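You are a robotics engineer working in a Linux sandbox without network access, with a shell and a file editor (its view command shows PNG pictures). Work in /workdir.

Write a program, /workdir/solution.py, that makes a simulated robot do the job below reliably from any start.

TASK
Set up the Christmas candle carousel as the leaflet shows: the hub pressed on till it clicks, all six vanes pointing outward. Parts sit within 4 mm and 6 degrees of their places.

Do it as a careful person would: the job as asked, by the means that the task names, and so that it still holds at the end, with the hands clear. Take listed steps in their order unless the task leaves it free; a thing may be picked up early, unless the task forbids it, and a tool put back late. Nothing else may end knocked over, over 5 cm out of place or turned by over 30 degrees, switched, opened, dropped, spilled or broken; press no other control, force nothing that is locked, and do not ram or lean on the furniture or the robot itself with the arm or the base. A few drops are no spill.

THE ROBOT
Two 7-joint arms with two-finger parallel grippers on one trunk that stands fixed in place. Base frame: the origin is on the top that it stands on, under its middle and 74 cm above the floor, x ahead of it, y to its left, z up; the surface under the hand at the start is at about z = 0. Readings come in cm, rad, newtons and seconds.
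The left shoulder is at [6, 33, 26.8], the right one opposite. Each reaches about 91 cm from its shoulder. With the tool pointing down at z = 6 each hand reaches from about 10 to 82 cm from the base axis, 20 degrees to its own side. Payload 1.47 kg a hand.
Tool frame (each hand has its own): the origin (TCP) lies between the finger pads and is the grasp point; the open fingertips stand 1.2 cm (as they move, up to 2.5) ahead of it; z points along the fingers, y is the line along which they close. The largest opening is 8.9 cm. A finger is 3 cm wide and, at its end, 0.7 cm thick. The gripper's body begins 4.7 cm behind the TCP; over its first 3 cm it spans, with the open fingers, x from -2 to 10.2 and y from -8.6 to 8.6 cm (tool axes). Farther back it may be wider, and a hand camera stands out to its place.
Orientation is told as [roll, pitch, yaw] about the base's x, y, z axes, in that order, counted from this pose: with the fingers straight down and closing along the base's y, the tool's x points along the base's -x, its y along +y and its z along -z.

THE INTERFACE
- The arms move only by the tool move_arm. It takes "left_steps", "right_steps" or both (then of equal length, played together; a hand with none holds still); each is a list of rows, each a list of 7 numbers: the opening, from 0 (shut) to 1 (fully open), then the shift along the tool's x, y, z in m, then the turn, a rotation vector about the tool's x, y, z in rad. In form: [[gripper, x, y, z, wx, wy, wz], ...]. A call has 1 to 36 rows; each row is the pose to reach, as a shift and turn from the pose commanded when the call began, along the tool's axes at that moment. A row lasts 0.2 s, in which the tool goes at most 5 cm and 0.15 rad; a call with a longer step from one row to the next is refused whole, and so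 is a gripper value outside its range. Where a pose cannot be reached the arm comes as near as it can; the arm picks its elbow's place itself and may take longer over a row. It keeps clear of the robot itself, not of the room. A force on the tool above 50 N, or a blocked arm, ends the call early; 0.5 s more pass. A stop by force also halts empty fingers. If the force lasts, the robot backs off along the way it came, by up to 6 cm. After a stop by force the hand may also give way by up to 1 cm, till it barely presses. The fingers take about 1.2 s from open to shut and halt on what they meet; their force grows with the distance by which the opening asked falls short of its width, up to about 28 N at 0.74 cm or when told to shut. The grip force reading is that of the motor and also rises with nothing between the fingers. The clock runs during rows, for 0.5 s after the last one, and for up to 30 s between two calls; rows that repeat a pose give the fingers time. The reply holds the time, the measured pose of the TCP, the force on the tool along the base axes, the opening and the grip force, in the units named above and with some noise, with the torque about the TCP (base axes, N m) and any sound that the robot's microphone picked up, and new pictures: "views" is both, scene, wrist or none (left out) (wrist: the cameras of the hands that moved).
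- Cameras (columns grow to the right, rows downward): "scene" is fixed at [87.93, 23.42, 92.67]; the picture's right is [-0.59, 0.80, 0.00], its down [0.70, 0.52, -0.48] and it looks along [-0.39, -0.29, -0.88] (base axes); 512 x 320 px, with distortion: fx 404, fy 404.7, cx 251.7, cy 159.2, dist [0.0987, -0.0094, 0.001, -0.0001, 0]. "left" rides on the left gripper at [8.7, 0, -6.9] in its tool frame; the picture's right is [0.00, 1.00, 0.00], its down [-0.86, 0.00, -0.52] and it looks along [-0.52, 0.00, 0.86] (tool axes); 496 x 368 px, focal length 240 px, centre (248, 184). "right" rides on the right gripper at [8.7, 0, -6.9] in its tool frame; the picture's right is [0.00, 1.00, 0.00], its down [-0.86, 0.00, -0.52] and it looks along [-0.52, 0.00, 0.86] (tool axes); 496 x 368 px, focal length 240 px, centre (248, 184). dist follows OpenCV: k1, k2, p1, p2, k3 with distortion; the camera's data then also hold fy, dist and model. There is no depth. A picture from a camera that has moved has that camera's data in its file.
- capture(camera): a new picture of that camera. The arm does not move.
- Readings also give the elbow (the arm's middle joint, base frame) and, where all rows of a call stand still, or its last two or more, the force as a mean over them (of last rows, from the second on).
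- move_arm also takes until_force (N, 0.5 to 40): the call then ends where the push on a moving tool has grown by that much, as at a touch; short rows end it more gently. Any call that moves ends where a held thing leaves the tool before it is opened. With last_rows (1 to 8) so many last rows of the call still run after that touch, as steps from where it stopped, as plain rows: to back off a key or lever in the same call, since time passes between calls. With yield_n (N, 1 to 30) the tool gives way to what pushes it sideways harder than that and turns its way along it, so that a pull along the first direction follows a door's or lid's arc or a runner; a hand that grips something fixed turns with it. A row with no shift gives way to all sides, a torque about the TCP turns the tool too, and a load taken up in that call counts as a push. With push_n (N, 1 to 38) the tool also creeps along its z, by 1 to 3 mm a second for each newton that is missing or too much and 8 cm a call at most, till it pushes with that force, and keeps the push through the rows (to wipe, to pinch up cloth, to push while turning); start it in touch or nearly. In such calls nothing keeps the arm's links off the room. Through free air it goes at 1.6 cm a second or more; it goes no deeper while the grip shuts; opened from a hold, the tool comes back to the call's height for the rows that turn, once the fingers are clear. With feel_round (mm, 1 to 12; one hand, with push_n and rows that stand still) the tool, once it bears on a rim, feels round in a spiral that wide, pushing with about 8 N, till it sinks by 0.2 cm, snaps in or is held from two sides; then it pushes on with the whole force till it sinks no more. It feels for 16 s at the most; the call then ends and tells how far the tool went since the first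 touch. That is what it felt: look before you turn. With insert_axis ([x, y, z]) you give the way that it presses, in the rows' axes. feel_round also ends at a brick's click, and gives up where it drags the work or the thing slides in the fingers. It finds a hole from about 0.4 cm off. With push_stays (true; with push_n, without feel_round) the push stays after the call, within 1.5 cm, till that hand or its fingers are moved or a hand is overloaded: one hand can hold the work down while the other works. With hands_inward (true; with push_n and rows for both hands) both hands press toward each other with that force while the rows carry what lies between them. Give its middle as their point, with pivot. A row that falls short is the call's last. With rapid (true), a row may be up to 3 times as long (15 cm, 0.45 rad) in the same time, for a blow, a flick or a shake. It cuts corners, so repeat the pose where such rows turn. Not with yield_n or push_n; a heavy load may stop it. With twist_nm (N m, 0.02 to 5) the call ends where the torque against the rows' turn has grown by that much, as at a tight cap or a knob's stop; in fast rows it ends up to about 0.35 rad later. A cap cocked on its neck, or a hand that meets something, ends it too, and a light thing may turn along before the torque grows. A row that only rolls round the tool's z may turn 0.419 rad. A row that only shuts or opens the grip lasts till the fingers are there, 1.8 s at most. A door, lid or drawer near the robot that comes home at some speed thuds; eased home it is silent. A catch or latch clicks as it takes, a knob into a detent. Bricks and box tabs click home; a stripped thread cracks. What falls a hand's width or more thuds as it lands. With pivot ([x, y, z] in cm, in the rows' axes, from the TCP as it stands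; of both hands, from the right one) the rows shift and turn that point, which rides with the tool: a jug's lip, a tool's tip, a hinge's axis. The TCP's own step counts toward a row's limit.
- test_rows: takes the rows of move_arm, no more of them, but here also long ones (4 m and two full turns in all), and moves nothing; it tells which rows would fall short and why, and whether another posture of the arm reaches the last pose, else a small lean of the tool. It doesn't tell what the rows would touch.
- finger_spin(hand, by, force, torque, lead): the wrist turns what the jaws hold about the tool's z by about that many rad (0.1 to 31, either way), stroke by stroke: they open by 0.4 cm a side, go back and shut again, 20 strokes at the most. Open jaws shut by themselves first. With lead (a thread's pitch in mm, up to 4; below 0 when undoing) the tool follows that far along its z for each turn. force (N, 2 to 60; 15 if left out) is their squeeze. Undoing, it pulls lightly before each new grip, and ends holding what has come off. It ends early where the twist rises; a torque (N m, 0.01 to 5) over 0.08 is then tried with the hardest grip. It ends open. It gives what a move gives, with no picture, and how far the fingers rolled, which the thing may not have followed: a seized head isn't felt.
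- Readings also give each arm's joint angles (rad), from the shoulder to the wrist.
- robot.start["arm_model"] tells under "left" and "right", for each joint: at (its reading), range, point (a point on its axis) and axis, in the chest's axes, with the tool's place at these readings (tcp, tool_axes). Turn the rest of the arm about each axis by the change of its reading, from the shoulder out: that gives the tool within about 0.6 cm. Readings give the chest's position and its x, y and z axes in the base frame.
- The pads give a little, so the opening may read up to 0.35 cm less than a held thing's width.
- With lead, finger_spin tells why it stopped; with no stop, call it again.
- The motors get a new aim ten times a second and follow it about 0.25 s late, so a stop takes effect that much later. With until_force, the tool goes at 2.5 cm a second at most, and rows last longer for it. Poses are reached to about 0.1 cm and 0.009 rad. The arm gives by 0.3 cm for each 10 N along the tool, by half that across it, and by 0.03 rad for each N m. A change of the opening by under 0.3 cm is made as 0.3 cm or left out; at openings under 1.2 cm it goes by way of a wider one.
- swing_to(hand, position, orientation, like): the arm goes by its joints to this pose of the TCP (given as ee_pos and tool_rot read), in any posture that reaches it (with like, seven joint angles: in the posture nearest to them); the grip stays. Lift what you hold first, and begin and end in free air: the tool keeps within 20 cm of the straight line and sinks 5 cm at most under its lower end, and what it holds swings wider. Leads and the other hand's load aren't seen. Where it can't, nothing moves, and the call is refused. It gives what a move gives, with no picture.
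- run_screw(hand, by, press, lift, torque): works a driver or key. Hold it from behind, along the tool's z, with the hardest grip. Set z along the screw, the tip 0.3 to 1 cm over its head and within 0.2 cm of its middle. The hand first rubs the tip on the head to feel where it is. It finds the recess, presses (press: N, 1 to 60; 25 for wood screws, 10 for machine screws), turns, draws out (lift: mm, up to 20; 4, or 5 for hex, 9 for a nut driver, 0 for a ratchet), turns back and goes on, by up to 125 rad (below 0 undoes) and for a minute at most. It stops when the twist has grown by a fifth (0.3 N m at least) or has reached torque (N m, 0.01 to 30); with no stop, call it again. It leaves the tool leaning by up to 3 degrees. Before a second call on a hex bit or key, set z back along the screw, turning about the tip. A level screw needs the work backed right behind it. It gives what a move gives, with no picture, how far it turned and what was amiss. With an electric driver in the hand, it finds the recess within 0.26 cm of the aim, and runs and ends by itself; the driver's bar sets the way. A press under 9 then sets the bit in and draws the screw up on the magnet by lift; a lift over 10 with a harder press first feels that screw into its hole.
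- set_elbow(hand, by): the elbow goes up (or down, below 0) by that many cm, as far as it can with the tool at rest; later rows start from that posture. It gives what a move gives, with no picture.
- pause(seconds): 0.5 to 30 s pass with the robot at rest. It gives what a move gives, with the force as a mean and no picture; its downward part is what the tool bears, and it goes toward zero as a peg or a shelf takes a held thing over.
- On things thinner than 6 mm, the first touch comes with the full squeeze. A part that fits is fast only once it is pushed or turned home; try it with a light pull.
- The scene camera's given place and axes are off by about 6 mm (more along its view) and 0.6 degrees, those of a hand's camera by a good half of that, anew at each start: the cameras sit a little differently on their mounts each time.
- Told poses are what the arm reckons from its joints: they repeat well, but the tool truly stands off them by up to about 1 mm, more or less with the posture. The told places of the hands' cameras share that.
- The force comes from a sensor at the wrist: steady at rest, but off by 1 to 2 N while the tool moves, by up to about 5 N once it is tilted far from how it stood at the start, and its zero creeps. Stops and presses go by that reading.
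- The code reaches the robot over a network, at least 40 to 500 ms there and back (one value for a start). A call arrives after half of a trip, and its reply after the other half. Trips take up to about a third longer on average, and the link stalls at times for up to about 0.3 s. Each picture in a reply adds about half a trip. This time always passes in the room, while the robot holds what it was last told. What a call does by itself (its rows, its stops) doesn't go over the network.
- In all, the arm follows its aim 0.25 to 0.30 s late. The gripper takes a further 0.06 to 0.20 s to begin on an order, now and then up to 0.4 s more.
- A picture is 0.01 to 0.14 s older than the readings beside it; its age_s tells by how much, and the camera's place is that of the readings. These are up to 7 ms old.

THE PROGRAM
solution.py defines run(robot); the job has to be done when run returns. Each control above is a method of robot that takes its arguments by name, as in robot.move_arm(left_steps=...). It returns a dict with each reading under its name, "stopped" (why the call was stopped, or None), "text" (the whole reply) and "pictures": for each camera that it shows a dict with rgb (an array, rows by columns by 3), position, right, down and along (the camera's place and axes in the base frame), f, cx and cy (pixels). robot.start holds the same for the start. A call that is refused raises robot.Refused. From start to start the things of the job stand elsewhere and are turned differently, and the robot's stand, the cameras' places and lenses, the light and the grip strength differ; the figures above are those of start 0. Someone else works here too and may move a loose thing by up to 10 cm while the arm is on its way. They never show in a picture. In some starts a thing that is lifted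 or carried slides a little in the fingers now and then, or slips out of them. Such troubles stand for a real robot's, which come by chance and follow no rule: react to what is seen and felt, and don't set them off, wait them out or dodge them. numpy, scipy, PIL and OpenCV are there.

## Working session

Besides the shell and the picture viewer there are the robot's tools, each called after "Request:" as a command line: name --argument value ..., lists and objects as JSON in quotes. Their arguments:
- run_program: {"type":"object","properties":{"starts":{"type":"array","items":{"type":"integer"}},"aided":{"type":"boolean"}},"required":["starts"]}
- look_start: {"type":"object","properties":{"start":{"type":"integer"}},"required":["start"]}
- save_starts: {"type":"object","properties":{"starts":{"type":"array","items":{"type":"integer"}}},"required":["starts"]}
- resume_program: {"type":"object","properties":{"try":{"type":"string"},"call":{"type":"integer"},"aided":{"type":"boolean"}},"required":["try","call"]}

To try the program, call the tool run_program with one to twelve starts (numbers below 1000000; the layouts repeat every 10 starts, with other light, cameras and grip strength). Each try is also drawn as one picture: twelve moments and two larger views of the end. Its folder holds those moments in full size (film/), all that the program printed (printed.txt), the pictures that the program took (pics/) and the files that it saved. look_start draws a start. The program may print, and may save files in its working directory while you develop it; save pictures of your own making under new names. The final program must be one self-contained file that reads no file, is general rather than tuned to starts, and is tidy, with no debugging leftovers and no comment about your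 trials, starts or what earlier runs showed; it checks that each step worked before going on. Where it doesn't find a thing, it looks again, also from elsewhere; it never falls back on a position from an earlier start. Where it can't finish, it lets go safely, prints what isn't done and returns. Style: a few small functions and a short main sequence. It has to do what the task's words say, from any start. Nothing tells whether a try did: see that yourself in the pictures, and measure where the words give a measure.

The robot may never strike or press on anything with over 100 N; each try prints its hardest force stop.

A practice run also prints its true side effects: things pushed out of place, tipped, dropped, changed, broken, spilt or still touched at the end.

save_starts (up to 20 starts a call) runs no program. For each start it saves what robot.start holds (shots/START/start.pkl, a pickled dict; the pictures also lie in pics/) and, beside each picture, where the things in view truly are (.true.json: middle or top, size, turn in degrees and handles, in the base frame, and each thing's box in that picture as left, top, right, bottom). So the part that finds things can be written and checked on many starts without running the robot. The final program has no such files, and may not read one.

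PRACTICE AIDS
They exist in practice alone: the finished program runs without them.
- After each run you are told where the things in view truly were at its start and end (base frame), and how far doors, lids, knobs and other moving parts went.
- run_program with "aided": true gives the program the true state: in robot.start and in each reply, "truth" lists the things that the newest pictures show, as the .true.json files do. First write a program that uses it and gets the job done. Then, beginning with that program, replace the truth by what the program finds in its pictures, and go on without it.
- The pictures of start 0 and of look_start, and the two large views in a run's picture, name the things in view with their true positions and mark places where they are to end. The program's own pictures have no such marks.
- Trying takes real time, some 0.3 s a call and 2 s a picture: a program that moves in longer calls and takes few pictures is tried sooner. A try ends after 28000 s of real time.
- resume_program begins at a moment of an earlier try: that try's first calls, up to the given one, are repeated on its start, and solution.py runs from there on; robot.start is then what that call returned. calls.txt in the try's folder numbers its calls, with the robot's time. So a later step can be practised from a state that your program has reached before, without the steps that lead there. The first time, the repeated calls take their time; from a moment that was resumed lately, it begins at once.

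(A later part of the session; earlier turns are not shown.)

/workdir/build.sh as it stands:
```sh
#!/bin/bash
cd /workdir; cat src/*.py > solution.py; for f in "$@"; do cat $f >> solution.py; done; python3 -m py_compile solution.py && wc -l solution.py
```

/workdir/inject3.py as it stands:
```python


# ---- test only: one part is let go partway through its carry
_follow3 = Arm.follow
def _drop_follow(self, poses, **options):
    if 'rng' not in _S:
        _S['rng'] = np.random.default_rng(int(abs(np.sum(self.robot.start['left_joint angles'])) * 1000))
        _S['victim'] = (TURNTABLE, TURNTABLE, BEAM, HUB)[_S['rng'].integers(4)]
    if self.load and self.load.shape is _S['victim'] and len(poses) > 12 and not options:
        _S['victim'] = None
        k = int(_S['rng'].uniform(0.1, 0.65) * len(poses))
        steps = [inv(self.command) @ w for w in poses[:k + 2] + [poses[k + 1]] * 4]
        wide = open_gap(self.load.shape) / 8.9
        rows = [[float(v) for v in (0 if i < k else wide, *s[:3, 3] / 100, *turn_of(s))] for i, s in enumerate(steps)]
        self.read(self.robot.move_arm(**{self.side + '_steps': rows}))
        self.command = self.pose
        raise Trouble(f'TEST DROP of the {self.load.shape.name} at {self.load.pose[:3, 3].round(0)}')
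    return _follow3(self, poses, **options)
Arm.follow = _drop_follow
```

```bash
cd /workdir && cat src/c_fit.py src/d_arm.py
```

```text
# ---------------------------------------------------------------- measuring

def finger_solids(gap):
    tip = 2.5 - 1.3 * (gap / 8.9) ** 3
    return [Solid(block((-1.6, 1.6), sorted((side * inner, side * outer)), zs))
            for side in (-1, 1)
            for inner, outer, zs in ((gap / 2, gap / 2 + 0.9, (-4, tip)), (gap / 2, gap / 2 + 2.6, (-6, tip - 3)))]


class View:
    """One picture. `mount` corrects the camera's told pose and is shared by all views of a hand."""

    def __init__(self, picture, mount, tool=None, gap=8.9):
        self.picture, self.mount, self.tool = picture, mount, tool
        self.fingers = [] if tool is None else finger_solids(gap)
        axes = np.column_stack([picture[name] for name in ("right", "down", "along")])
        self.told = pose(picture["position"], Rotation.from_matrix(axes).as_rotvec())
        self.rgb = cv2.GaussianBlur(np.asarray(picture["rgb"], np.float32), (0, 0), 0.7)
        self.slopes = [cv2.Sobel(self.rgb, -1, dx, 1 - dx, scale=0.125) for dx in (1, 0)]
        self.hue = -np.diff(np.log(self.rgb + 3), axis=2)
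        self.clear = np.pad(np.ones(np.array(self.rgb.shape[:2]) - 4, np.float32), 2)
        for finger in self.fingers:
            corners = self.project(apply(tool, finger.corners)).astype(np.int32)
            cv2.fillConvexPoly(self.clear, cv2.convexHull(corners), 0)

    def camera(self):
        return self.told @ pose(self.mount[:3], self.mount[3:])

    def project(self, points):
        local = apply(inv(self.camera()), points)
        flat = local[..., :2] / np.maximum(local[..., 2:], 0.5)
        lens = self.picture
        if "dist" in lens:
            square = np.minimum((flat ** 2).sum(axis=-1, keepdims=True), 2)
            flat = flat * (1 + lens["dist"][0] * square + lens["dist"][1] * square ** 2)
        return flat * (lens["f"], lens.get("fy", lens["f"])) + (lens["cx"] - 0.5, lens["cy"] - 0.5)

    def shows(self, points):
        """Which points lie inside the picture and are not behind the fingers."""
        pixels = self.project(points)
        seen = ((pixels > 4) & (pixels < np.array(self.rgb.shape[1::-1]) - 5)).all(axis=1)
        for finger in self.fingers:
            into = inv(self.tool)
            seen &= ~finger.hides(apply(into, self.camera()[:3, 3]), apply(into, points), 0.05)
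        return seen

    def likeness(self, pixels, colour):
        """From 0 to 1: how well these pixels have the colour."""
        hue = sample(self.hue, pixels)
        outside = np.min([np.maximum(low - hue, hue - high).max(axis=-1) for low, high in COLOURS[colour]], axis=0)
        return np.clip(1 - outside / 0.08, 0, 1)

    def edge_strength(self, pixels, normals):
        """Colour step across the normals at these pixels."""
        dx, dy = (sample(image, pixels) for image in self.slopes)
        nx, ny = normals[..., :1], normals[..., 1:]
        across, along = np.linalg.norm(dx * nx + dy * ny, axis=-1), np.linalg.norm(dx * ny - dy * nx, axis=-1)
        return np.maximum(across - 0.5 * along, 0)

    def edge_weight(self, pixels, strength):
        """From 0 to 1: how far a step of this strength stands out of the grain."""
        grain = 1.4 + 0.045 * sample(self.rgb, pixels).mean(axis=-1)
        return strength ** 2 / (strength ** 2 + grain ** 2)


def sample(image, pixels):
    flat = pixels.reshape(-1, 1, 2).astype(np.float32)
    values = [cv2.remap(image, flat[i:i + 30000], None, cv2.INTER_LINEAR, borderMode=cv2.BORDER_REPLICATE)
              for i in range(0, len(flat), 30000)]
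    return np.concatenate(values).reshape(pixels.shape[:-1] + image.shape[2:])


def hidden(view, points, bodies, margin=0.1):
    """Which points lie behind one of the bodies, given as (shape, pose) and grown by the margin."""
    behind = np.zeros(len(points), bool)
    for shape, where in bodies:
        eye, local = apply(inv(where), view.camera()[:3, 3]), apply(inv(where), points)
        for solid in shape.solids:
            behind |= solid.hides(eye, local, margin)
    return behind


def outline(view, shape, where, others=()):
    """Visible points on the shape's edges (in its own frame) and their normals in the picture."""
    loops = [solid.corners[cv2.convexHull(view.project(apply(where, solid.corners)).astype(np.float32),
                                          returnPoints=False)[:, 0]] for solid in shape.solids] + shape.marks
    starts, ends = np.vstack(loops), np.vstack([np.roll(loop, -1, axis=0) for loop in loops])
    run = view.project(apply(where, ends)) - view.project(apply(where, starts))
    length = np.linalg.norm(run, axis=1) + 1e-6
    count = np.clip(np.round(length / 2.5), 1, 60).astype(int)
    edge = np.repeat(np.arange(len(count)), count)
    part = np.concatenate([(np.arange(n) + 0.5) / n for n in count])[:, None]
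    points = starts[edge] + part * (ends - starts)[edge]
    normals = (run[:, ::-1] * (1, -1) / length[:, None])[edge]
    placed = apply(where, points)
    seen = (view.shows(placed) & (length[edge] > 0.5)
            & ~hidden(view, placed, [(shape, where)], -0.04) & ~hidden(view, placed, others))
    return points[seen], normals[seen]


def nearest_edges(view, pixels, normals, reach):
    """For each outline point the best edge along its normal: its offset in pixels and a weight."""
    steps = np.arange(-reach - 0.5, reach + 0.6, 0.5)
    strength = view.edge_strength(pixels[:, None] + steps[:, None] * normals[:, None], normals[:, None])
    middle = strength[:, 1:-1]
    peaks = (middle >= strength[:, :-2]) & (middle > strength[:, 2:])
    best = 1 + np.argmax(peaks * np.sqrt(middle) * np.exp(-(steps[1:-1] / reach) ** 2), axis=1)
    before, at, after = (strength[np.arange(len(best)), best + k] for k in (-1, 0, 1))
    offset = steps[best] + np.clip(0.25 * (before - after) / np.minimum(before - 2 * at + after, -1e-6), -0.5, 0.5)
    return offset, peaks.any(axis=1) * view.edge_weight(pixels, at)


NARROW = (5, 4, 3, 2, 2, 1.5)  # how far edges are looked for in each round of a fit, in pixels
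WIDE = (14, 11, 8, 6) + NARROW[1:]


def adjust(sights, values, spreads, reaches=NARROW):
    """Fits `values` so that outlines lie on edges; `spreads` says how far each is trusted to be off.

    sights(values) lists (view, shape, pose, others). Returns the values and the share of edges found.
    """
    values, spreads = np.array(values, float), np.array(spreads, float)
    first, free, share = values.copy(), np.flatnonzero(spreads), 0.0
    for reach in reaches:
        edges = [outline(*sight) for sight in sights(values)]

        def across(trial):
            return np.concatenate([(view.project(apply(where, points)) * normals).sum(axis=1)
                                   for (view, _, where, _), (points, normals) in zip(sights(trial), edges)])

        found = [nearest_edges(view, view.project(apply(where, points)), normals, reach)
                 for (view, _, where, _), (points, normals) in zip(sights(values), edges) if len(points)]
        if sum(len(offset) for offset, _ in found) < 12:
            return first, 0.0
        offset, weight = (np.concatenate(column) for column in zip(*found))
        slope = np.column_stack([(across(values + 1e-3 * spreads * (np.arange(len(values)) == i)) - across(values))
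                                 / 1e-3 for i in free])
        moved, step, miss = (values - first)[free] / spreads[free], np.zeros(len(free)), offset
        for _ in range(4):
            trust = 0.3 * weight / (1 + (miss / (0.3 * reach)) ** 2)
            step = np.linalg.solve(slope.T * trust @ slope + np.eye(len(free)), slope.T * trust @ offset - moved)
            miss = offset - slope @ step
        values[free] += step * spreads[free]
        share = np.mean(weight * (np.abs(miss) < 0.9))
    sights(values)
    return values, share


def refine(shape, views, where, spreads, others=(), about=None, **options):
    """Improves a pose. `spreads` are three shifts and three turns in the frame `about` (default: its own)."""
    about = where if about is None else about
    rest = inv(about) @ where

    def moved(values):
        return about @ pose(values[:3], values[3:]) @ rest

    values, share = adjust(lambda values: [(view, shape, moved(values), others) for view in views],
                           np.zeros(6), spreads, **options)
    return moved(values), share


def best_fit(fits):
    return max(fits, key=lambda fit: fit[1])


def turn_to_holes(view, where, holes, others, reach):
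    """Turns a pose about its axis, by up to `reach`, till the holes lie on the darkest spots."""
    def darkness(turned):
        middles = apply(turned, holes)
        shown = view.shows(middles) & ~hidden(view, middles, others)
        rings = (view.project(middles[:, None] + ring(radius, 0, count=10)) for radius in (0.17, 0.6))
        inside, outside = (np.log(3 + sample(view.rgb, pixels).mean(axis=2)) for pixels in rings)
        return (shown * (np.percentile(outside, 30, axis=1) - inside.mean(axis=1))).sum()

    return max((where @ upright((0, 0, 0), yaw) for yaw in np.arange(-reach, reach, rad(1))), key=darkness)


# ---------------------------------------------------------------- finding

def placed_points(spots, points):
    """Points of a shape for each of the spots (x, y, z, yaw)."""
    cos, sin = np.cos(spots[:, 3:]), np.sin(spots[:, 3:])
    x, y, z = np.transpose(points)
    return spots[:, None, :3] + np.stack([cos * x - sin * y, sin * x + cos * y, z + 0 * cos], axis=-1)


def colour_scores(views, colour, points):
    """For each row of points, the share that has the colour."""
    total, seen = 0, 0
    for view in views:
        pixels = view.project(points)
        clear = sample(view.clear, pixels)
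        total, seen = total + (clear * view.likeness(pixels, colour)).sum(axis=1), seen + clear.sum(axis=1)
    return total / np.maximum(seen, points.shape[1])


def edge_scores(views, spots, shape):
    """How well the outline meets edges at each spot; spots that lie close together share one outline."""
    total, seen = np.zeros(len(spots)), np.zeros(len(spots))
    tiles = np.unique(np.round(spots / (6, 6, 1, 0.4)), axis=0, return_inverse=True)[1].ravel()
    for members in (np.flatnonzero(tiles == tile) for tile in range(tiles.max() + 1)):
        middle = spots[members].mean(axis=0)
        for view in views:
            points, normals = outline(view, shape, upright(middle[:3], middle[3]))
            if len(points) > 8:
                every = 1 + len(points) // 60
                pixels = view.project(placed_points(spots[members], points[::every]))
                strength = view.edge_strength(pixels, normals[::every])
                total[members] += every * view.edge_weight(pixels, strength).sum(axis=1)
                seen[members] += len(points)
    return total / np.maximum(seen, 40)


def coloured_spots(shape, views, around, reach):
    """Rows of x, y, z, yaw and a score for the places that have the shape's colours."""
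    xs, ys = (around[i] + np.arange(-reach[i], reach[i], shape.step) for i in (0, 1))
    for yaw in np.arange(0, shape.period - 0.01, rad(6)) if shape.period else [0.0]:
        spots = np.stack(np.meshgrid(xs, ys, shape.rest, yaw, 1.0), axis=-1).reshape(-1, 5)
        for colour, least, points in shape.probes:
            if len(spots):
                score = colour_scores(views, colour, placed_points(spots[:, :4], points))
                spots[:, 4] *= score
                spots = spots[score > least]
        yield spots


def search(shape, views, around, reach, count=1):
    """Poses of up to `count` parts of this shape that stand within `reach` (x, y) of a point, best first."""
    spots, colours = np.hsplit(np.vstack(list(coloured_spots(shape, views, around, reach))), [4])
    if not len(spots):
        return []
    scores, fits, found = colours.ravel() ** 0.5 * edge_scores(views, spots, shape), [], []
    for _ in range(4 * count + 3):
        if not scores.any():
            break
        best = spots[np.argmax(scores)]
        where, share = refine(shape, views, upright(best[:3], best[3]), shape.flat(0.4, 0.08))
        colour = np.prod([colour_scores(views, name, apply(where, points)[None]) for name, _, points in shape.probes])
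        fits += [(share * colour, where)] if share > 0.3 else []
        scores[np.linalg.norm(spots[:, :2] - best[:2], axis=1) < 0.4 * shape.spacing] = 0
    for _, where in sorted(fits, key=lambda fit: -fit[0]):
        if all(distance(where, other) > shape.spacing for other in found):
            found.append(where)
    return found[:count]


def search_fallen(shape, views, around, reach):
    """The best fit of a part that lies tilted or on top of something.

    Random poses are sifted by their colours and scattered anew, round after round; the best are fitted to the edges.
    """
    random, middle = np.random.default_rng(0), np.array([0, 0, shape.height / 3])
    low, high = np.array([(*around - reach, 1.5, -1.2, -1.2, -np.pi), (*around + reach, 10, 1.2, 1.2, np.pi)])
    tries = random.uniform(low, high, (300000, 6))
    for scatter in np.geomspace(1.5, 0.3, 8):
        turns = (Rotation.from_rotvec(tries[:, 3:] * (1, 1, 0)) * Rotation.from_rotvec(tries[:, 3:] * (0, 0, 1)))
        axes, scores = turns.as_matrix().transpose(0, 2, 1), np.exp(-0.1 * np.hypot(tries[:, 3], tries[:, 4]))
        for colour, _, points in shape.probes:
            scores *= 0.05 + colour_scores(views, colour, (points - middle) @ axes + tries[:, None, :3])
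        best = np.argsort(-scores)[:3000]
        poses = [pose(tries[i, :3], turns[i].as_rotvec()) @ shift(*-middle) for i in best[:1000:50]]
        noise = random.normal(size=(10, len(best), 6)) * scatter * (1, 1, 1, 0.2, 0.2, 0.2)
        tries = np.clip(np.vstack([tries[best], *(tries[best] + noise)]), low, high)
    where, _ = best_fit(refine(shape, views, where, shape.free(0.8, 0.8, 0.2, 0.2), about=where @ shift(*middle),
                               reaches=WIDE) for where in poses)
    where, share = refine(shape, views, where, shape.free(0.3, 0.3, 0.08, 0.08))
    if shape.holes:  # round to the fingers, which can then close along a level line
        where = where @ upright((0, 0, 0), np.arctan2(where[2, 1], where[2, 0]))
    return where, share


# ---------------------------------------------------------------- moving

FINGERTIP = 2.55  # from the TCP, when shut
WRIST = (0, 0, -24.7)  # in the tool's frame


class Trouble(Exception):
    """A step did not go as planned."""


class Part:
    def __init__(self, shape, where):
        self.shape, self.pose, self.seated = shape, where, False
        self.carried = []  # the parts that are seated on this one
        self.grip = None  # the tool's pose for taking it, in its own frame
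        self.home = self.origin = where  # where it was first seen, and where it was last taken from
        self.failed = []  # grasps that did not work where it now is

    def move(self, where):
        for part in self.carried:
            part.move(where @ inv(self.pose) @ part.pose)
        self.pose = where

    def grasp(self, back=0.0):
        """The tool's pose for taking it, drawn `back` along the part's axis."""
        return self.pose @ shift(z=back) @ self.grip


def raised(where, height):
    return shift(z=height) @ where


def heading(tool):
    return np.arctan2(-tool[0, 1], tool[1, 1])


def blend(start, end, part, swing=0.0):
    """The pose `part` of the way from start to end, going `swing` round the vertical on the way."""
    rest = turn_of(inv(upright((0, 0, 0), swing) @ start) @ end)
    between = upright((0, 0, 0), swing * part) @ start @ pose(turn=rest * part)
    between[:3, 3] = (1 - part) * start[:3, 3] + part * end[:3, 3]
    return between


def line(start, end, step):
    count = int(np.ceil(max(distance(start, end) / step, angle_between(start, end) / 0.13, 1)))
    return [blend(start, end, k / count) for k in range(1, count + 1)]


def gripper_points(gap):
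    """The lowest points of the fingers, their links, the body and the camera, in the tool's frame."""
    half = gap / 2
    fingers = [(x, side * y, z) for x in (-1.6, 0, 1.6) for side in (-1, 1)
               for y, z in ((half, 2.5), (half + 0.8, 2.5), (half + 2.2, -0.3), (half + 4.2, -2.5))]
    body = [(x, y, z) for xs, half_width, z in (((-2.5, 3), 4.7, -4.3), ((3, 10.8), 1.4, -6.5), ((-5.8, -2.5), 3, -8.1))
            for x in np.linspace(*xs, 6) for y in np.linspace(-half_width, half_width, 7)]
    return np.vstack([fingers, body])


class Skyline:
    """Map of the heights of parts, each widened by a margin."""

    CORNER, CELL = np.array([0.0, -90.0]), 0.25

    def __init__(self, parts, margin, floor):
        heights = np.full((720, 400), floor, np.float32)
        bodies = [apply(part.pose, solid.corners) for part in parts for solid in part.shape.solids]
        for body in sorted(bodies, key=lambda corners: corners[:, 2].max()):
            cv2.fillConvexPoly(heights, cv2.convexHull(self.cells(body)), max(floor, float(body[:, 2].max())))
        size = 2 * round(margin / self.CELL) + 1
        self.heights = cv2.dilate(heights, cv2.getStructuringElement(cv2.MORPH_ELLIPSE, (size, size)))

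    def cells(self, points):
        return np.round((points[:, :2] - self.CORNER) / self.CELL).astype(np.int32)

    def clearance(self, points):
        column, row = np.clip(self.cells(points), 0, (399, 719)).T
        return (points[:, 2] - self.heights[row, column]).min()


class Arm:
    def __init__(self, robot, side):
        self.robot, self.side, self.sign = robot, side, 1 if side == "left" else -1
        self.shoulder = np.add(robot.start["chest position"], robot.start["arm_model"][side]["point"][0])
        self.mount, self.opening = np.zeros(6), 1.0
        self.load, self.hold = None, None  # the part in the fingers and its pose in the tool's frame
        self.sounds = []
        self.read(robot.start)
        self.command = self.pose  # rows count from the commanded pose, which the readings scatter about

    def read(self, reply):
        self.angles = roll, pitch, yaw = reply[self.side + "_tool_rot"]
        self.pose = tool_pose(reply[self.side + "_ee_pos"], yaw, pitch, roll)
        self.gap, self.force = reply[self.side + "_finger_gap"], np.array(reply[self.side + "_contact_force"])
        self.joints = reply[self.side + "_joint angles"]
        self.sounds += [str(reply["heard"])] if reply.get("heard") else []
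        if self.load:
            self.load.move(self.pose @ self.hold)

    def holds(self, shape):
        return abs(self.gap - shape.width) < 0.35

    def clicked(self):
        return any(word in sound for sound in self.sounds for word in ("snap", "click"))

    def look(self):
        return View(self.robot.capture(camera=self.side)["pictures"][self.side], self.mount, self.pose, self.gap)

    def send(self, control, **arguments):
        """Returns whether a touch that was asked for ended the move. Any other stop is trouble."""
        try:
            reply = control(**arguments)
        except self.robot.Refused as refusal:
            raise Trouble(f"a move was refused: {refusal}")
        self.read(reply)
        if reply["stopped"]:
            self.command = self.pose
            if "as much as was asked" not in reply["stopped"]:
                raise Trouble(reply["stopped"])
        return bool(reply["stopped"])

    def call(self, poses, **options):
        """One call with a row for each pose. Returns whether a touch ended it."""
        steps = [inv(self.command) @ where for where in poses + poses[-1:]]
        rows = [[float(v) for v in (self.opening, *step[:3, 3] / 100, *turn_of(step))] for step in steps]
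        force = self.force
        touched = self.send(self.robot.move_arm, **{self.side + "_steps": rows}, **options)
        if touched or "push_n" in options:
            self.command = self.pose
        elif self.force[2] - force[2] > 2:
            self.command = poses[-1]
        else:
            error = distance(self.pose, poses[-1])
            self.command = blend(poses[-1], self.pose, max(0.25, error ** 2 / (error ** 2 + 0.015)))
        return touched

    def follow(self, poses, **options):
        """Goes through the poses. Returns whether a touch that was asked for ended it."""
        while poses:
            turns_far = max(angle_between(self.command, where) for where in poses[:35]) > 2.9
            count = 20 if turns_far else 35
            if self.call(poses[:count], **options):
                return True
            poses = poses[count:]
        return False

    def go(self, target, step=3.0, **options):
        return self.follow(line(self.command, target, step), **options)

    def reach(self, target, step=1.5):
        """Goes straight to a pose in free air and makes sure of being there."""
        for _ in range(3):
            self.go(target, step)
            if distance(self.pose, target) < 0.15:
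                return
        if distance(self.pose, target) > 0.3:
            raise Trouble(f"the {self.side} arm does not reach")

    def set_gap(self, gap):
        self.opening = min(gap / 8.9, 1.0)
        self.follow([self.command])

    def wrist(self, tool):
        """From the shoulder to the wrist."""
        return apply(tool, WRIST) - self.shoulder

    def bearing(self, tool):
        x, y, _ = self.wrist(tool)
        return np.arctan2(y, x)

    def twist(self, tool):
        """The tool's heading, counted from the one at which the last joint is in the middle of its range."""
        return wrap(heading(tool) - np.pi - self.bearing(tool))

    def swing_towards(self, target):
        """The turn round the vertical that keeps the last joint within its range."""
        joint = self.sign * self.joints[6]
        rough = self.twist(target) - joint - wrap(self.twist(self.pose) - joint)
        return rough + wrap(heading(target) - heading(self.pose) - rough)

    def lift_elbow(self):
        """An elbow that leans aside would wind the shoulder round to its end as the arm stretches."""
        if abs(self.joints[2]) > 0.55:
            self.send(self.robot.set_elbow, hand=self.side, by=15)

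    def turn_shoulder(self, target):
        """The right shoulder's housing faces the leaflet when the first joint is below zero.

        With the hand at rest, this turns that joint ahead by what it will lose on the way to the target.
        """
        lack = 0.05 + 0.7 * max(0, self.bearing(self.pose) - self.bearing(target)) - self.joints[0]
        if self.side == "right" and lack > 0:
            like = np.add(self.joints, (lack + 0.15) * np.array([1, 0, -1, 0, 0, 0, 0]))
            self.command = self.pose
            self.send(self.robot.swing_to, hand=self.side, position=self.pose[:3, 3].tolist(),
                      orientation=list(self.angles), like=like.tolist())

    def travel(self, target, parts):
        """Goes up, over whatever stands in the way, and down to the target."""
        self.lift_elbow()
        self.turn_shoulder(target)
        skyline = Skyline([part for part in parts if part is not self.load], margin=2.0, floor=8.5)
        body = gripper_points(max(self.gap, 8.9 * self.opening))
        if self.load:
            body = np.vstack([body, apply(self.hold, self.load.shape.points)])
        swing = self.swing_towards(target)
        count = int(max(np.linalg.norm((target - self.pose)[:2, 3]) / 1.0, abs(swing) / 0.06,
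                        angle_between(self.pose, target) / 0.06)) + 1
        way = [blend(self.pose, target, k / count, swing) for k in range(count + 1)]
        level = np.array([where[2, 3] for where in way])
        need = level + [max(0, 1.5 - skyline.clearance(apply(where, body))) for where in way]
        need = (need - 0.8 * np.abs(np.subtract.outer(range(count + 1), range(count + 1)))).max(axis=1)
        need = np.minimum(np.maximum.accumulate(need), np.maximum.accumulate(need[::-1])[::-1])
        way = [raised(where, lift) for where, lift in zip(way, need - level)]
        way = [self.command] + way[:-1:2] + [way[-1]]
        self.follow([where for start, end in zip(way, way[1:]) for where in line(start, end, 3.2)])
        if distance(way[-1], target) > 0.01 and self.go(target, 0.5, until_force=8):
            self.go(way[-1])
            raise Trouble(f"the {self.side} hand met something on its way down")
        if distance(self.pose, target) > 1.0:
            raise Trouble(f"the {self.side} arm does not reach")
```

```bash
cd /workdir && cat src/e_job.py
```

```text
# ---------------------------------------------------------------- the bench

KIT = {TURNTABLE: 1, TREE: 2, PILLAR: 2, BEAM: 1, CANDLE: 4, HUB: 1, VANE: 6}
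FLAT = (BEAM, HUB)  # these lie on the mat; the others stand in racks
LEAFLET = 27  # a wrist that is farther than this behind the middle of the base would meet the leaflet


class Bench:
    """The two arms and what is known of the parts."""

    def __init__(self, robot):
        self.robot, self.arms = robot, [Arm(robot, "left"), Arm(robot, "right")]
        self.base, self.parts = None, []

    def loose(self, shape):
        return [part for part in self.parts if part.shape is shape and not part.seated]

    def around(self, part):
        """The parts that may hide this one."""
        return [(other.shape, other.pose) for other in self.parts if other is not part and other is not self.base
                and np.linalg.norm((other.pose - part.pose)[:2, 3]) < 16]

    def measure(self, part, views, spreads, **options):
        """The part's pose as these views show it, and the share of its outline that they bear out."""
        shape, others = part.shape, self.around(part)
        where, share = refine(shape, views, part.pose, spreads, others, **options)
        if len(part.carried) < len(shape.holes):
            where = turn_to_holes(views[-1], where, shape.holes, others, shape.period / 2)
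            where, share = refine(shape, views, where, spreads, others, **options)
        return where, share

    def park(self, arm):
        rest = tool_pose(arm.shoulder * (1, 1.3, 0) + (38, 0, 30), np.pi)
        if distance(arm.pose, rest) > 2:
            arm.travel(rest, self.parts)

    def make_room(self, arm):
        self.park(self.arms[arm is self.arms[0]])

    def view_from(self, arm, offset, yaw=np.pi, pitch=0.0):
        """A picture from a place told from the middle of the base."""
        arm.travel(tool_pose(self.base.pose[:3, 3] + offset, yaw, pitch), self.parts)
        return arm.look()


def find_base(bench):
    def views():
        for arm in bench.arms:
            yield View(bench.robot.start["pictures"][arm.side], arm.mount, arm.pose)
        for arm in bench.arms:
            bench.park(arm)
        yield View(bench.robot.capture(camera="scene")["pictures"]["scene"], np.zeros(6))
        for arm in bench.arms:
            bench.make_room(arm)
            arm.travel(tool_pose((54, 14 * arm.sign, 32), np.pi), [])
            yield arm.look()

    for view in views():
        for where in search(BASE, [view], (50, 0), (22, 45)):
            if view.shows(apply(where, BASE.points)).mean() > 0.7:
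                return Part(BASE, upright(where[:3, 3], wrap(yaw_of(where), np.pi)))
    raise Trouble("the base was not found")


def calibrate(bench, arm):
    """Works out how the hand's camera sits, from views all round the base. Returns the views."""
    bench.make_room(arm)
    close = [bench.view_from(arm, (-2.5 * np.cos(yaw), -2.5 * np.sin(yaw), height), yaw)
             for yaw, height in zip(arm.sign * rad([90, 180, 270, 180]), (21, 13, 21, 24))]
    wide = [bench.view_from(arm, (5, arm.sign * side, 29)) for side in (14, 34)]
    start = (search(BASE, close[3:], bench.base.pose[:2, 3], (4, 4)) or [bench.base.pose])[0]

    def sights(values):
        arm.mount[:] = values[:6]
        bench.base.pose = start @ pose(values[6:9], values[9:])
        return [(view, BASE, bench.base.pose, ()) for view in close + wide[:1]]

    _, share = adjust(sights, np.zeros(12), [0.4] * 3 + [0.008] * 3 + [0.6, 0.6, 0.02, 0.002, 0.002, 0.03], WIDE)
    if share < 0.45:
        raise Trouble(f"the {arm.side} camera could not be calibrated")
    return close + wide


def survey(bench, views):
    """Finds all the loose parts, looking again from elsewhere for any that are missing."""
    for yaw in (None, 135, 225):
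        for arm in bench.arms if yaw else ():
            bench.make_room(arm)
            views = views + [bench.view_from(arm, (3, 24 * arm.sign, 27), rad(yaw))]
        for shape, count in KIT.items():
            if len(bench.loose(shape)) < count:
                found = search(shape, views, bench.base.pose[:2, 3], (22, 50), count)
                bench.parts = [part for part in bench.parts if part.shape is not shape]
                bench.parts += [Part(shape, where) for where in found]
        missing = [shape.name for shape, count in KIT.items() if len(bench.loose(shape)) < count]
        if not missing:
            return
    raise Trouble("not found: " + ", ".join(missing))


# ---------------------------------------------------------------- one part

def alike(shape, where):
    """The poses in which a part is the same as in this one."""
    return [where @ upright((0, 0, 0), yaw) for yaw in np.arange(0, TURN - 0.01, shape.period or TURN / 12)]


def turned_like(part, where):
    return min(alike(part.shape, where), key=lambda same: angle_between(same, part.pose))


def open_gap(shape):
    return min(shape.width + 1.6, 8.9)


def grips(shape):
    """The ways to hold a shape, each with a cost. The beam's ends serve when its middle is hemmed in."""
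    usual = tool_pose(shape.grip, 0, shape.lean)
    others = {VANE: [(tool_pose(shape.grip, np.pi), 15)], BEAM: [(shift(x) @ usual, 200) for x in (-8.2, 8.2)]}
    return [(usual, 0)] + others.get(shape, [])


def strain(arm, take, put):
    """Grows with the reach, which lowers the elbow towards the leaflet, and with the twist of the wrist."""
    reaches = np.array([np.linalg.norm(arm.wrist(tool)[:2]) - 0.3 * arm.wrist(tool)[2] for tool in (take, put)])
    twists = np.array([arm.twist(take), arm.twist(put)])
    return (reaches.max() + 3 * max(reaches.max() - 62, 0) + 0.3 * reaches.sum() + abs(twists[0] - twists[1])
            + np.abs(twists).sum() + 40 * np.maximum(np.abs(twists) - 2.3, 0).sum())


def failures(part, tool):
    """How often a grasp like this one has not worked."""
    return sum(distance(tool, other) < 1.5 and abs(wrap(heading(tool) - heading(other), np.pi)) < 0.4
               for other in part.failed)


def plan(bench, shape, host, seats):
    """Chooses the nearest part with room for the gripper, and the arm, grip and seat that strain least."""
    yaws = (0,) if shape.period in (0, TURN) else (0, np.pi)
    goals = [seat @ upright((0, 0, 0), yaw) for seat in seats for yaw in yaws]
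    parts = sorted(bench.loose(shape), key=lambda part: distance(part.pose, host.pose))
    in_the_way = [part for part, seat in product(parts, seats) if distance(part.pose, host.pose @ seat) < 1.5]
    for margin, part in product((1.0, 0.25), in_the_way or parts):
        skyline, options = Skyline([other for other in bench.parts if other is not part], margin, floor=0.0), []
        for where, (grip, cost) in product(alike(shape, part.pose), grips(shape)):
            room = min(skyline.clearance(apply(where @ grip, gripper_points(open_gap(shape)))),
                       apply(where @ grip, WRIST)[0] - bench.base.pose[0, 3] + LEAFLET)
            cost += 20 * max(0, 1 - room) + 500 * failures(part, where @ grip)
            options += [(cost + strain(arm, where @ grip, host.pose @ goal @ grip), where, grip, arm, goal)
                        for goal, arm in product(goals, bench.arms) if room > 0]
        if options:
            _, part.pose, part.grip, arm, goal = min(options, key=lambda option: option[0])
            return part, arm, goal
    raise Trouble(f"there is no room to take a {shape.name}")


def sighting(bench, part, views, reach):
    """The pose in which these views show the part, within reach of where it was, or None."""
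    shape, around = part.shape, part.pose[:2, 3]
    known = [other.pose for other in bench.parts if other is not part and other.shape is shape]
    found = [where for where in search(shape, views, around, (reach, reach), len(known) + 1)
             if all(distance(where, other) > 1.5 for other in known)]
    if KIT.get(shape) == 1:
        level = refine(shape, views, found[0], shape.flat(0.1, 0.02))[1] if found else 0
        fallen, share = search_fallen(shape, views, around, reach)
        if share > max(0.5, level + 0.08):
            return fallen
    return found[0] if found else None


def relocate(bench, part):
    """Searches for a part that may have been moved or dropped."""
    arm = min(bench.arms, key=lambda arm: np.linalg.norm(arm.shoulder - part.pose[:3, 3]))
    x, y, _ = (part.pose - bench.base.pose)[:3, 3]
    bench.make_room(arm)
    views = []
    for reach, places in ((14, ((-6, 180), (3, 180), (12, 180))), (25, ((12, 150), (0, 150), (0, 210)))):
        views += [bench.view_from(arm, (x / 2, y + side * arm.sign, 27), rad(yaw), rad(15)) for side, yaw in places]
        where = sighting(bench, part, views, reach)
        if where is not None:
            part.failed = part.failed if distance(where, part.pose) < 0.5 else []
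            return part.move(turned_like(part, where))
    raise Trouble(f"the {part.shape.name} is out of sight or lies on its side")


def hover(shape):
    """How far the hand rises to clear a part and see it."""
    return max(6, shape.height - shape.grip[2] + 4)


def close_on(bench, arm, part):
    """Looks at the part from above, goes down to it and shuts the fingers. Returns what went wrong, if anything."""
    shape, view = part.shape, arm.look()
    where, share = best_fit(bench.measure(part, [view], shape.flat(0.2, 0.03), reaches=way) for way in (NARROW, WIDE))
    if share < 0.4 or distance(where, part.pose) > 0.6:
        return f"the {shape.name} is not seen where it was"
    if shape.holes:  # round to the fingers, which need not turn with the holes
        part.grip = upright((0, 0, 0), -yaw_of(inv(part.pose) @ where)) @ part.grip
    part.pose = part.origin = where
    if not arm.go(part.grasp(4), 0.5, until_force=6):
        arm.go(part.grasp(), 0.5, until_force=6)
    if distance(arm.pose, part.grasp()) > 0.3:
        return f"the fingers met something beside the {shape.name}"
    arm.set_gap(0)
    if not arm.holds(shape):
        arm.set_gap(open_gap(shape))
        return f"the fingers missed the {shape.name}"
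    return None


def pick(bench, arm, part):
    arm.opening = open_gap(part.shape) / 8.9
    arm.travel(part.grasp(hover(part.shape)), bench.parts)
    fault = close_on(bench, arm, part)
    if fault:
        part.failed.append(part.grasp())
        raise Trouble(fault)
    x, _, z = (inv(arm.pose) @ part.grasp())[:3, 3]
    arm.load, arm.hold = part, shift(x, 0, z) @ inv(part.grip)
    arm.go(raised(arm.pose, 3), 0.5)


def check_middle(bench, arm, view):
    """A flat part that was moved along the fingers is still caught by them, but not by its middle."""
    part = arm.load
    holds = [shift(x) @ arm.hold for x in np.arange(-9, 9.1, 0.5) if abs(x) < part.shape.points[:, 0].max()]
    shares = [refine(part.shape, [view], arm.pose @ hold, part.shape.free(0.15, 0.1, 0.02, 0.002), bench.around(part),
                     reaches=NARROW[2:])[1] for hold in holds]
    if max(shares) > shares[len(holds) // 2] + 0.08:
        hold = holds[np.argmax(shares)]
        part.origin, arm.hold = part.origin @ inv(arm.hold) @ hold, hold
        raise Trouble(f"the {part.shape.name} is not held by its middle")


def check_hold(bench, arm, view):
    """Measures how the part sits in the fingers, where it may have slid down or swung between the pads."""
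    part, pads = arm.load, arm.pose @ shift(z=1.2)
    spin = 0.03 if part.shape in (TURNTABLE, HUB) else 0.002
    droop = 0.04 if part.shape is VANE else 0.004
    where, share = bench.measure(part, [view], (0.05, 0.12, 0.05, 0.02, droop, spin), about=pads)
    guesses = [raised(pads @ pose(turn=(0, swing, 0)) @ inv(pads) @ where, -slide)
               for slide, swing in product((0, 0.7), rad([0, -3.5, 3.5, -9, 9, -16, 16]))]
    slid, better = best_fit(refine(part.shape, [view], guess, (0.06, 0.12, 0.5, 0.02, 0.08, spin), bench.around(part),
                                   about=pads, reaches=WIDE[2:]) for guess in guesses)
    if better > share + 0.1 and (distance(slid, where) > 0.25 or angle_between(slid, where) > rad(2)):
        where, share = slid, better
    if share < 0.25:
        raise Trouble(f"the {part.shape.name} is not held as it should be")
    part.pose, arm.hold = where, inv(arm.pose) @ where


def aim(bench, arm, host, seat):
    """Brings the part near its seat and measures both in one picture."""
    shape = arm.load.shape
    aside = {BEAM: shift(y=5 * arm.sign), HUB: shift(x=6)}.get(shape, shift())
    if shape is VANE and arm.load.grip[0, 0] > 0:
        aside = shift(-2.6, 6.5)
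    spreads = (0.1, 0.1, 0, 0, 0, 0.005) if host is bench.base else host.shape.free(0.1, 0.03, 0.01, 0.05)
    for _ in range(2):
        arm.travel(raised(host.pose @ seat @ aside @ inv(arm.hold), shape.depth + 3), bench.parts)
        if not arm.holds(shape):
            raise Trouble(f"the {shape.name} has slipped")
        view = arm.look()
        where, share = bench.measure(host, [view], spreads)
        if share > 0.4:
            host.move(where)
            if shape in FLAT:
                check_middle(bench, arm, view)
            return check_hold(bench, arm, view)
        relocate(bench, bench.base)
    raise Trouble(f"the {host.shape.name} is not to be seen")


NUDGES = [(0, 0), (0, 0), (1, 0), (-1, 0), (0, 1), (0, -1), (2, 0), (-2, 0), (0, 2), (0, -2)]


def lower(arm, where, nudge):
    """Lowers the load to a pose, by touch. Returns whether it came to rest there; if not, it is lifted again."""
    tool, depth = where @ inv(arm.hold), arm.load.shape.depth
    tool[:3, 3] += apply(upright((0, 0, 0), heading(tool)), (0.1 * nudge[0], 0.08 * nudge[1], 0))
    arm.reach(raised(tool, depth + 0.5))
    if arm.go(raised(tool, -0.8), 0.1, until_force=6) and arm.pose[2, 3] - tool[2, 3] < 0.35:
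        return True
    arm.go(raised(tool, depth + 1))
    return False


def insert(bench, arm, host, seat):
    """Lowers the load into its seat. Where it lands on the rim it is tried again, a little aside."""
    for nudge in NUDGES:
        aim(bench, arm, host, seat)
        if lower(arm, host.pose @ seat, nudge):
            return
    raise Trouble(f"the {arm.load.shape.name} does not go in")


def square_up(bench, arm, host):
    """The rotor turns at a touch. This turns it back to the leaflet's heading, by the part just put in."""
    off = wrap(yaw_of(host.pose) - yaw_of(bench.base.pose) - TURN / 4 * (host.shape is HUB), host.shape.period)
    if host.shape.holes and abs(off) > rad(1.5):
        back = upright(host.pose[:3, 3], -off) @ shift(*-host.pose[:3, 3])
        arm.follow([blend(arm.command, back @ arm.command, k / 6) for k in range(1, 7)], until_force=6)
        host.move(back @ host.pose)


def release(arm):
    shape, arm.load = arm.load.shape, None
    arm.set_gap(open_gap(shape))
    arm.go(raised(arm.pose, hover(shape)), 1.0)


def in_place(bench, arm, part, goal):
    """Whether a part that has been let go sits at the goal. In doubt it is looked at again from aside."""
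    above, leeway = arm.pose, rad(4 if part.shape is HUB else 5.5)
    for aside in (None, (0, 4 * arm.sign), (-4, 0)):
        if aside:
            arm.travel(shift(*aside) @ above, bench.parts)
        where, share = bench.measure(part, [arm.look()], part.shape.free(0.1, 0.1, 0.015, 0.04))
        if share > 0.4:
            part.pose = where
            turned = angle_between(where, goal) if part.shape.period else lean_of(where)
            if distance(where, goal) < 0.35 and turned < leeway:
                return True
    return False


def put_down(bench, arm, where):
    """Stands the load in its rack, or lays it on the mat."""
    shape, tool = arm.load.shape, where @ inv(arm.hold)
    arm.travel(raised(tool, shape.depth + 3), bench.parts)
    if shape in FLAT or not any(lower(arm, where, nudge) for nudge in NUDGES[1:]):
        arm.go(raised(tool, -0.8), 0.1, until_force=4)
    release(arm)


def empty_hand(bench, arm):
    """Puts back what the hand still holds, and draws the hand up."""
    if not arm.load:
        return arm.go(raised(arm.pose, 4), 0.5, until_force=8)
    arm.set_gap(0)
    if arm.gap < 0.3:
        return release(arm)
    put_down(bench, arm, arm.load.origin)


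def fit_one(bench, arm, part, host, seat):
    bench.make_room(arm)
    pick(bench, arm, part)
    if part.shape is BEAM and part.grip[0, 3]:  # held by an end: first to where its middle can be taken
        part.failed.clear()
        return put_down(bench, arm, turned_like(part, part.home))
    arm.sounds.clear()
    insert(bench, arm, host, seat)
    square_up(bench, arm, host)
    release(arm)
    part.seated = in_place(bench, arm, part, host.pose @ seat)


def install(bench, shape, host, seats):
    """Fills the seats, which are told in the host's frame, with parts of this shape. Returns the last."""
    for _ in range(len(seats) + 7):
        part, arm, seat = plan(bench, shape, host, seats)
        try:
            fit_one(bench, arm, part, host, seat)
        except Trouble as trouble:
            print("Trying again:", trouble)
            empty_hand(bench, arm)
            relocate(bench, part)
        if part.seated:
            host.carried.append(part)
            seats = [other for other in seats if distance(other, seat) > 1]
        if not seats:
            return part
    raise Trouble(f"a {shape.name} could not be fitted")


def press_home(bench, hub):
    """Presses on the hub's knob with the shut fingers, harder and harder, till it clicks."""
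    arm = min(bench.arms, key=lambda arm: distance(arm.pose, hub.pose))
    on_knob = tool_pose(apply(hub.pose, (0, 0, HUB.height + FINGERTIP)), heading(arm.pose))
    for _ in range(3):
        arm.reach(raised(on_knob, 1))
        arm.set_gap(0)
        arm.go(raised(on_knob, -1), 0.1, until_force=6)
        for force in (15, 25, 33, 38, 38):
            if not arm.clicked():
                arm.follow([arm.command] * 8, push_n=force)
        arm.go(raised(on_knob, 4), 0.5)
        if arm.clicked():
            return print("The hub has clicked.")
    raise Trouble("the hub does not click")


# ---------------------------------------------------------------- the job

def seat_at(shape, x, y, top, yaw=0.0):
    """The seat in a hole whose rim is at `top`. A round part is held with the camera away from `yaw`."""
    return upright((x, y, top - shape.depth), yaw)


def assemble(bench):
    base = bench.base
    turntable = install(bench, TURNTABLE, base, [seat_at(TURNTABLE, 0, 0, 4.3)])
    tree = install(bench, TREE, turntable, [seat_at(TREE, x, y, 3.15, np.arctan2(-y, -x)) for x, y in TREE_HOLES])
    install(bench, PILLAR, base, [seat_at(PILLAR, x, y, 3.47, np.arctan2(-y, -x)) for x, y in SOCKETS])
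    beam = install(bench, BEAM, base, [upright((0, 0, 15.27), TURN / 4)])
    for side in (CUPS[:2], CUPS[2:]):
        install(bench, CANDLE, base, [seat_at(CANDLE, x, y, 3.66, np.arctan2(0, -x)) for x, y in side])
    # The hub turns with the trees once it is on, so it is set square to them.
    x, y = (inv(beam.pose) @ tree.pose)[:2, 3]
    hub = install(bench, HUB, beam, [seat_at(HUB, 0, 0, 4.3, np.arctan2(x, -y))])
    press_home(bench, hub)
    # The side away from the waiting vanes is filled first, so that no blade stands over them.
    waiting = bench.loose(VANE)
    holes = sorted(VANE_HOLES, key=lambda hole: -sum(distance(hub.pose @ hole, vane.pose) for vane in waiting))
    for side in (holes[:3], holes[3:]):
        install(bench, VANE, hub, [hole @ seat_at(VANE, 0, 0, 2.0) for hole in side])


def withdraw(bench):
    """Leaves both hands empty and clear of the carousel."""
    for arm in bench.arms:
        try:
            if arm.load:
                empty_hand(bench, arm)
            bench.park(arm)
        except Trouble as trouble:
            print(f"The {arm.side} arm could not be parked:", trouble)


def run(robot):
    bench = Bench(robot)
    try:
        bench.base = find_base(bench)
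        bench.parts = [bench.base]
        survey(bench, [view for arm in bench.arms for view in calibrate(bench, arm)])
        assemble(bench)
        print("The carousel is set up.")
    except Trouble as trouble:
        fitted = [part.shape for part in bench.parts if part.seated]
        lacking = {shape.name: count - fitted.count(shape) for shape, count in KIT.items()}
        missing = [f"{count} x {name}" for name, count in lacking.items() if count]
        print(f"Not finished: {trouble}. Still to be fitted: {', '.join(missing)}.")
    withdraw(bench)
```

```bash
cd /workdir && ./build.sh devhook.py inject3.py && rm -rf src_023 && cp -r src src_023
```

```text
1245 solution.py
```

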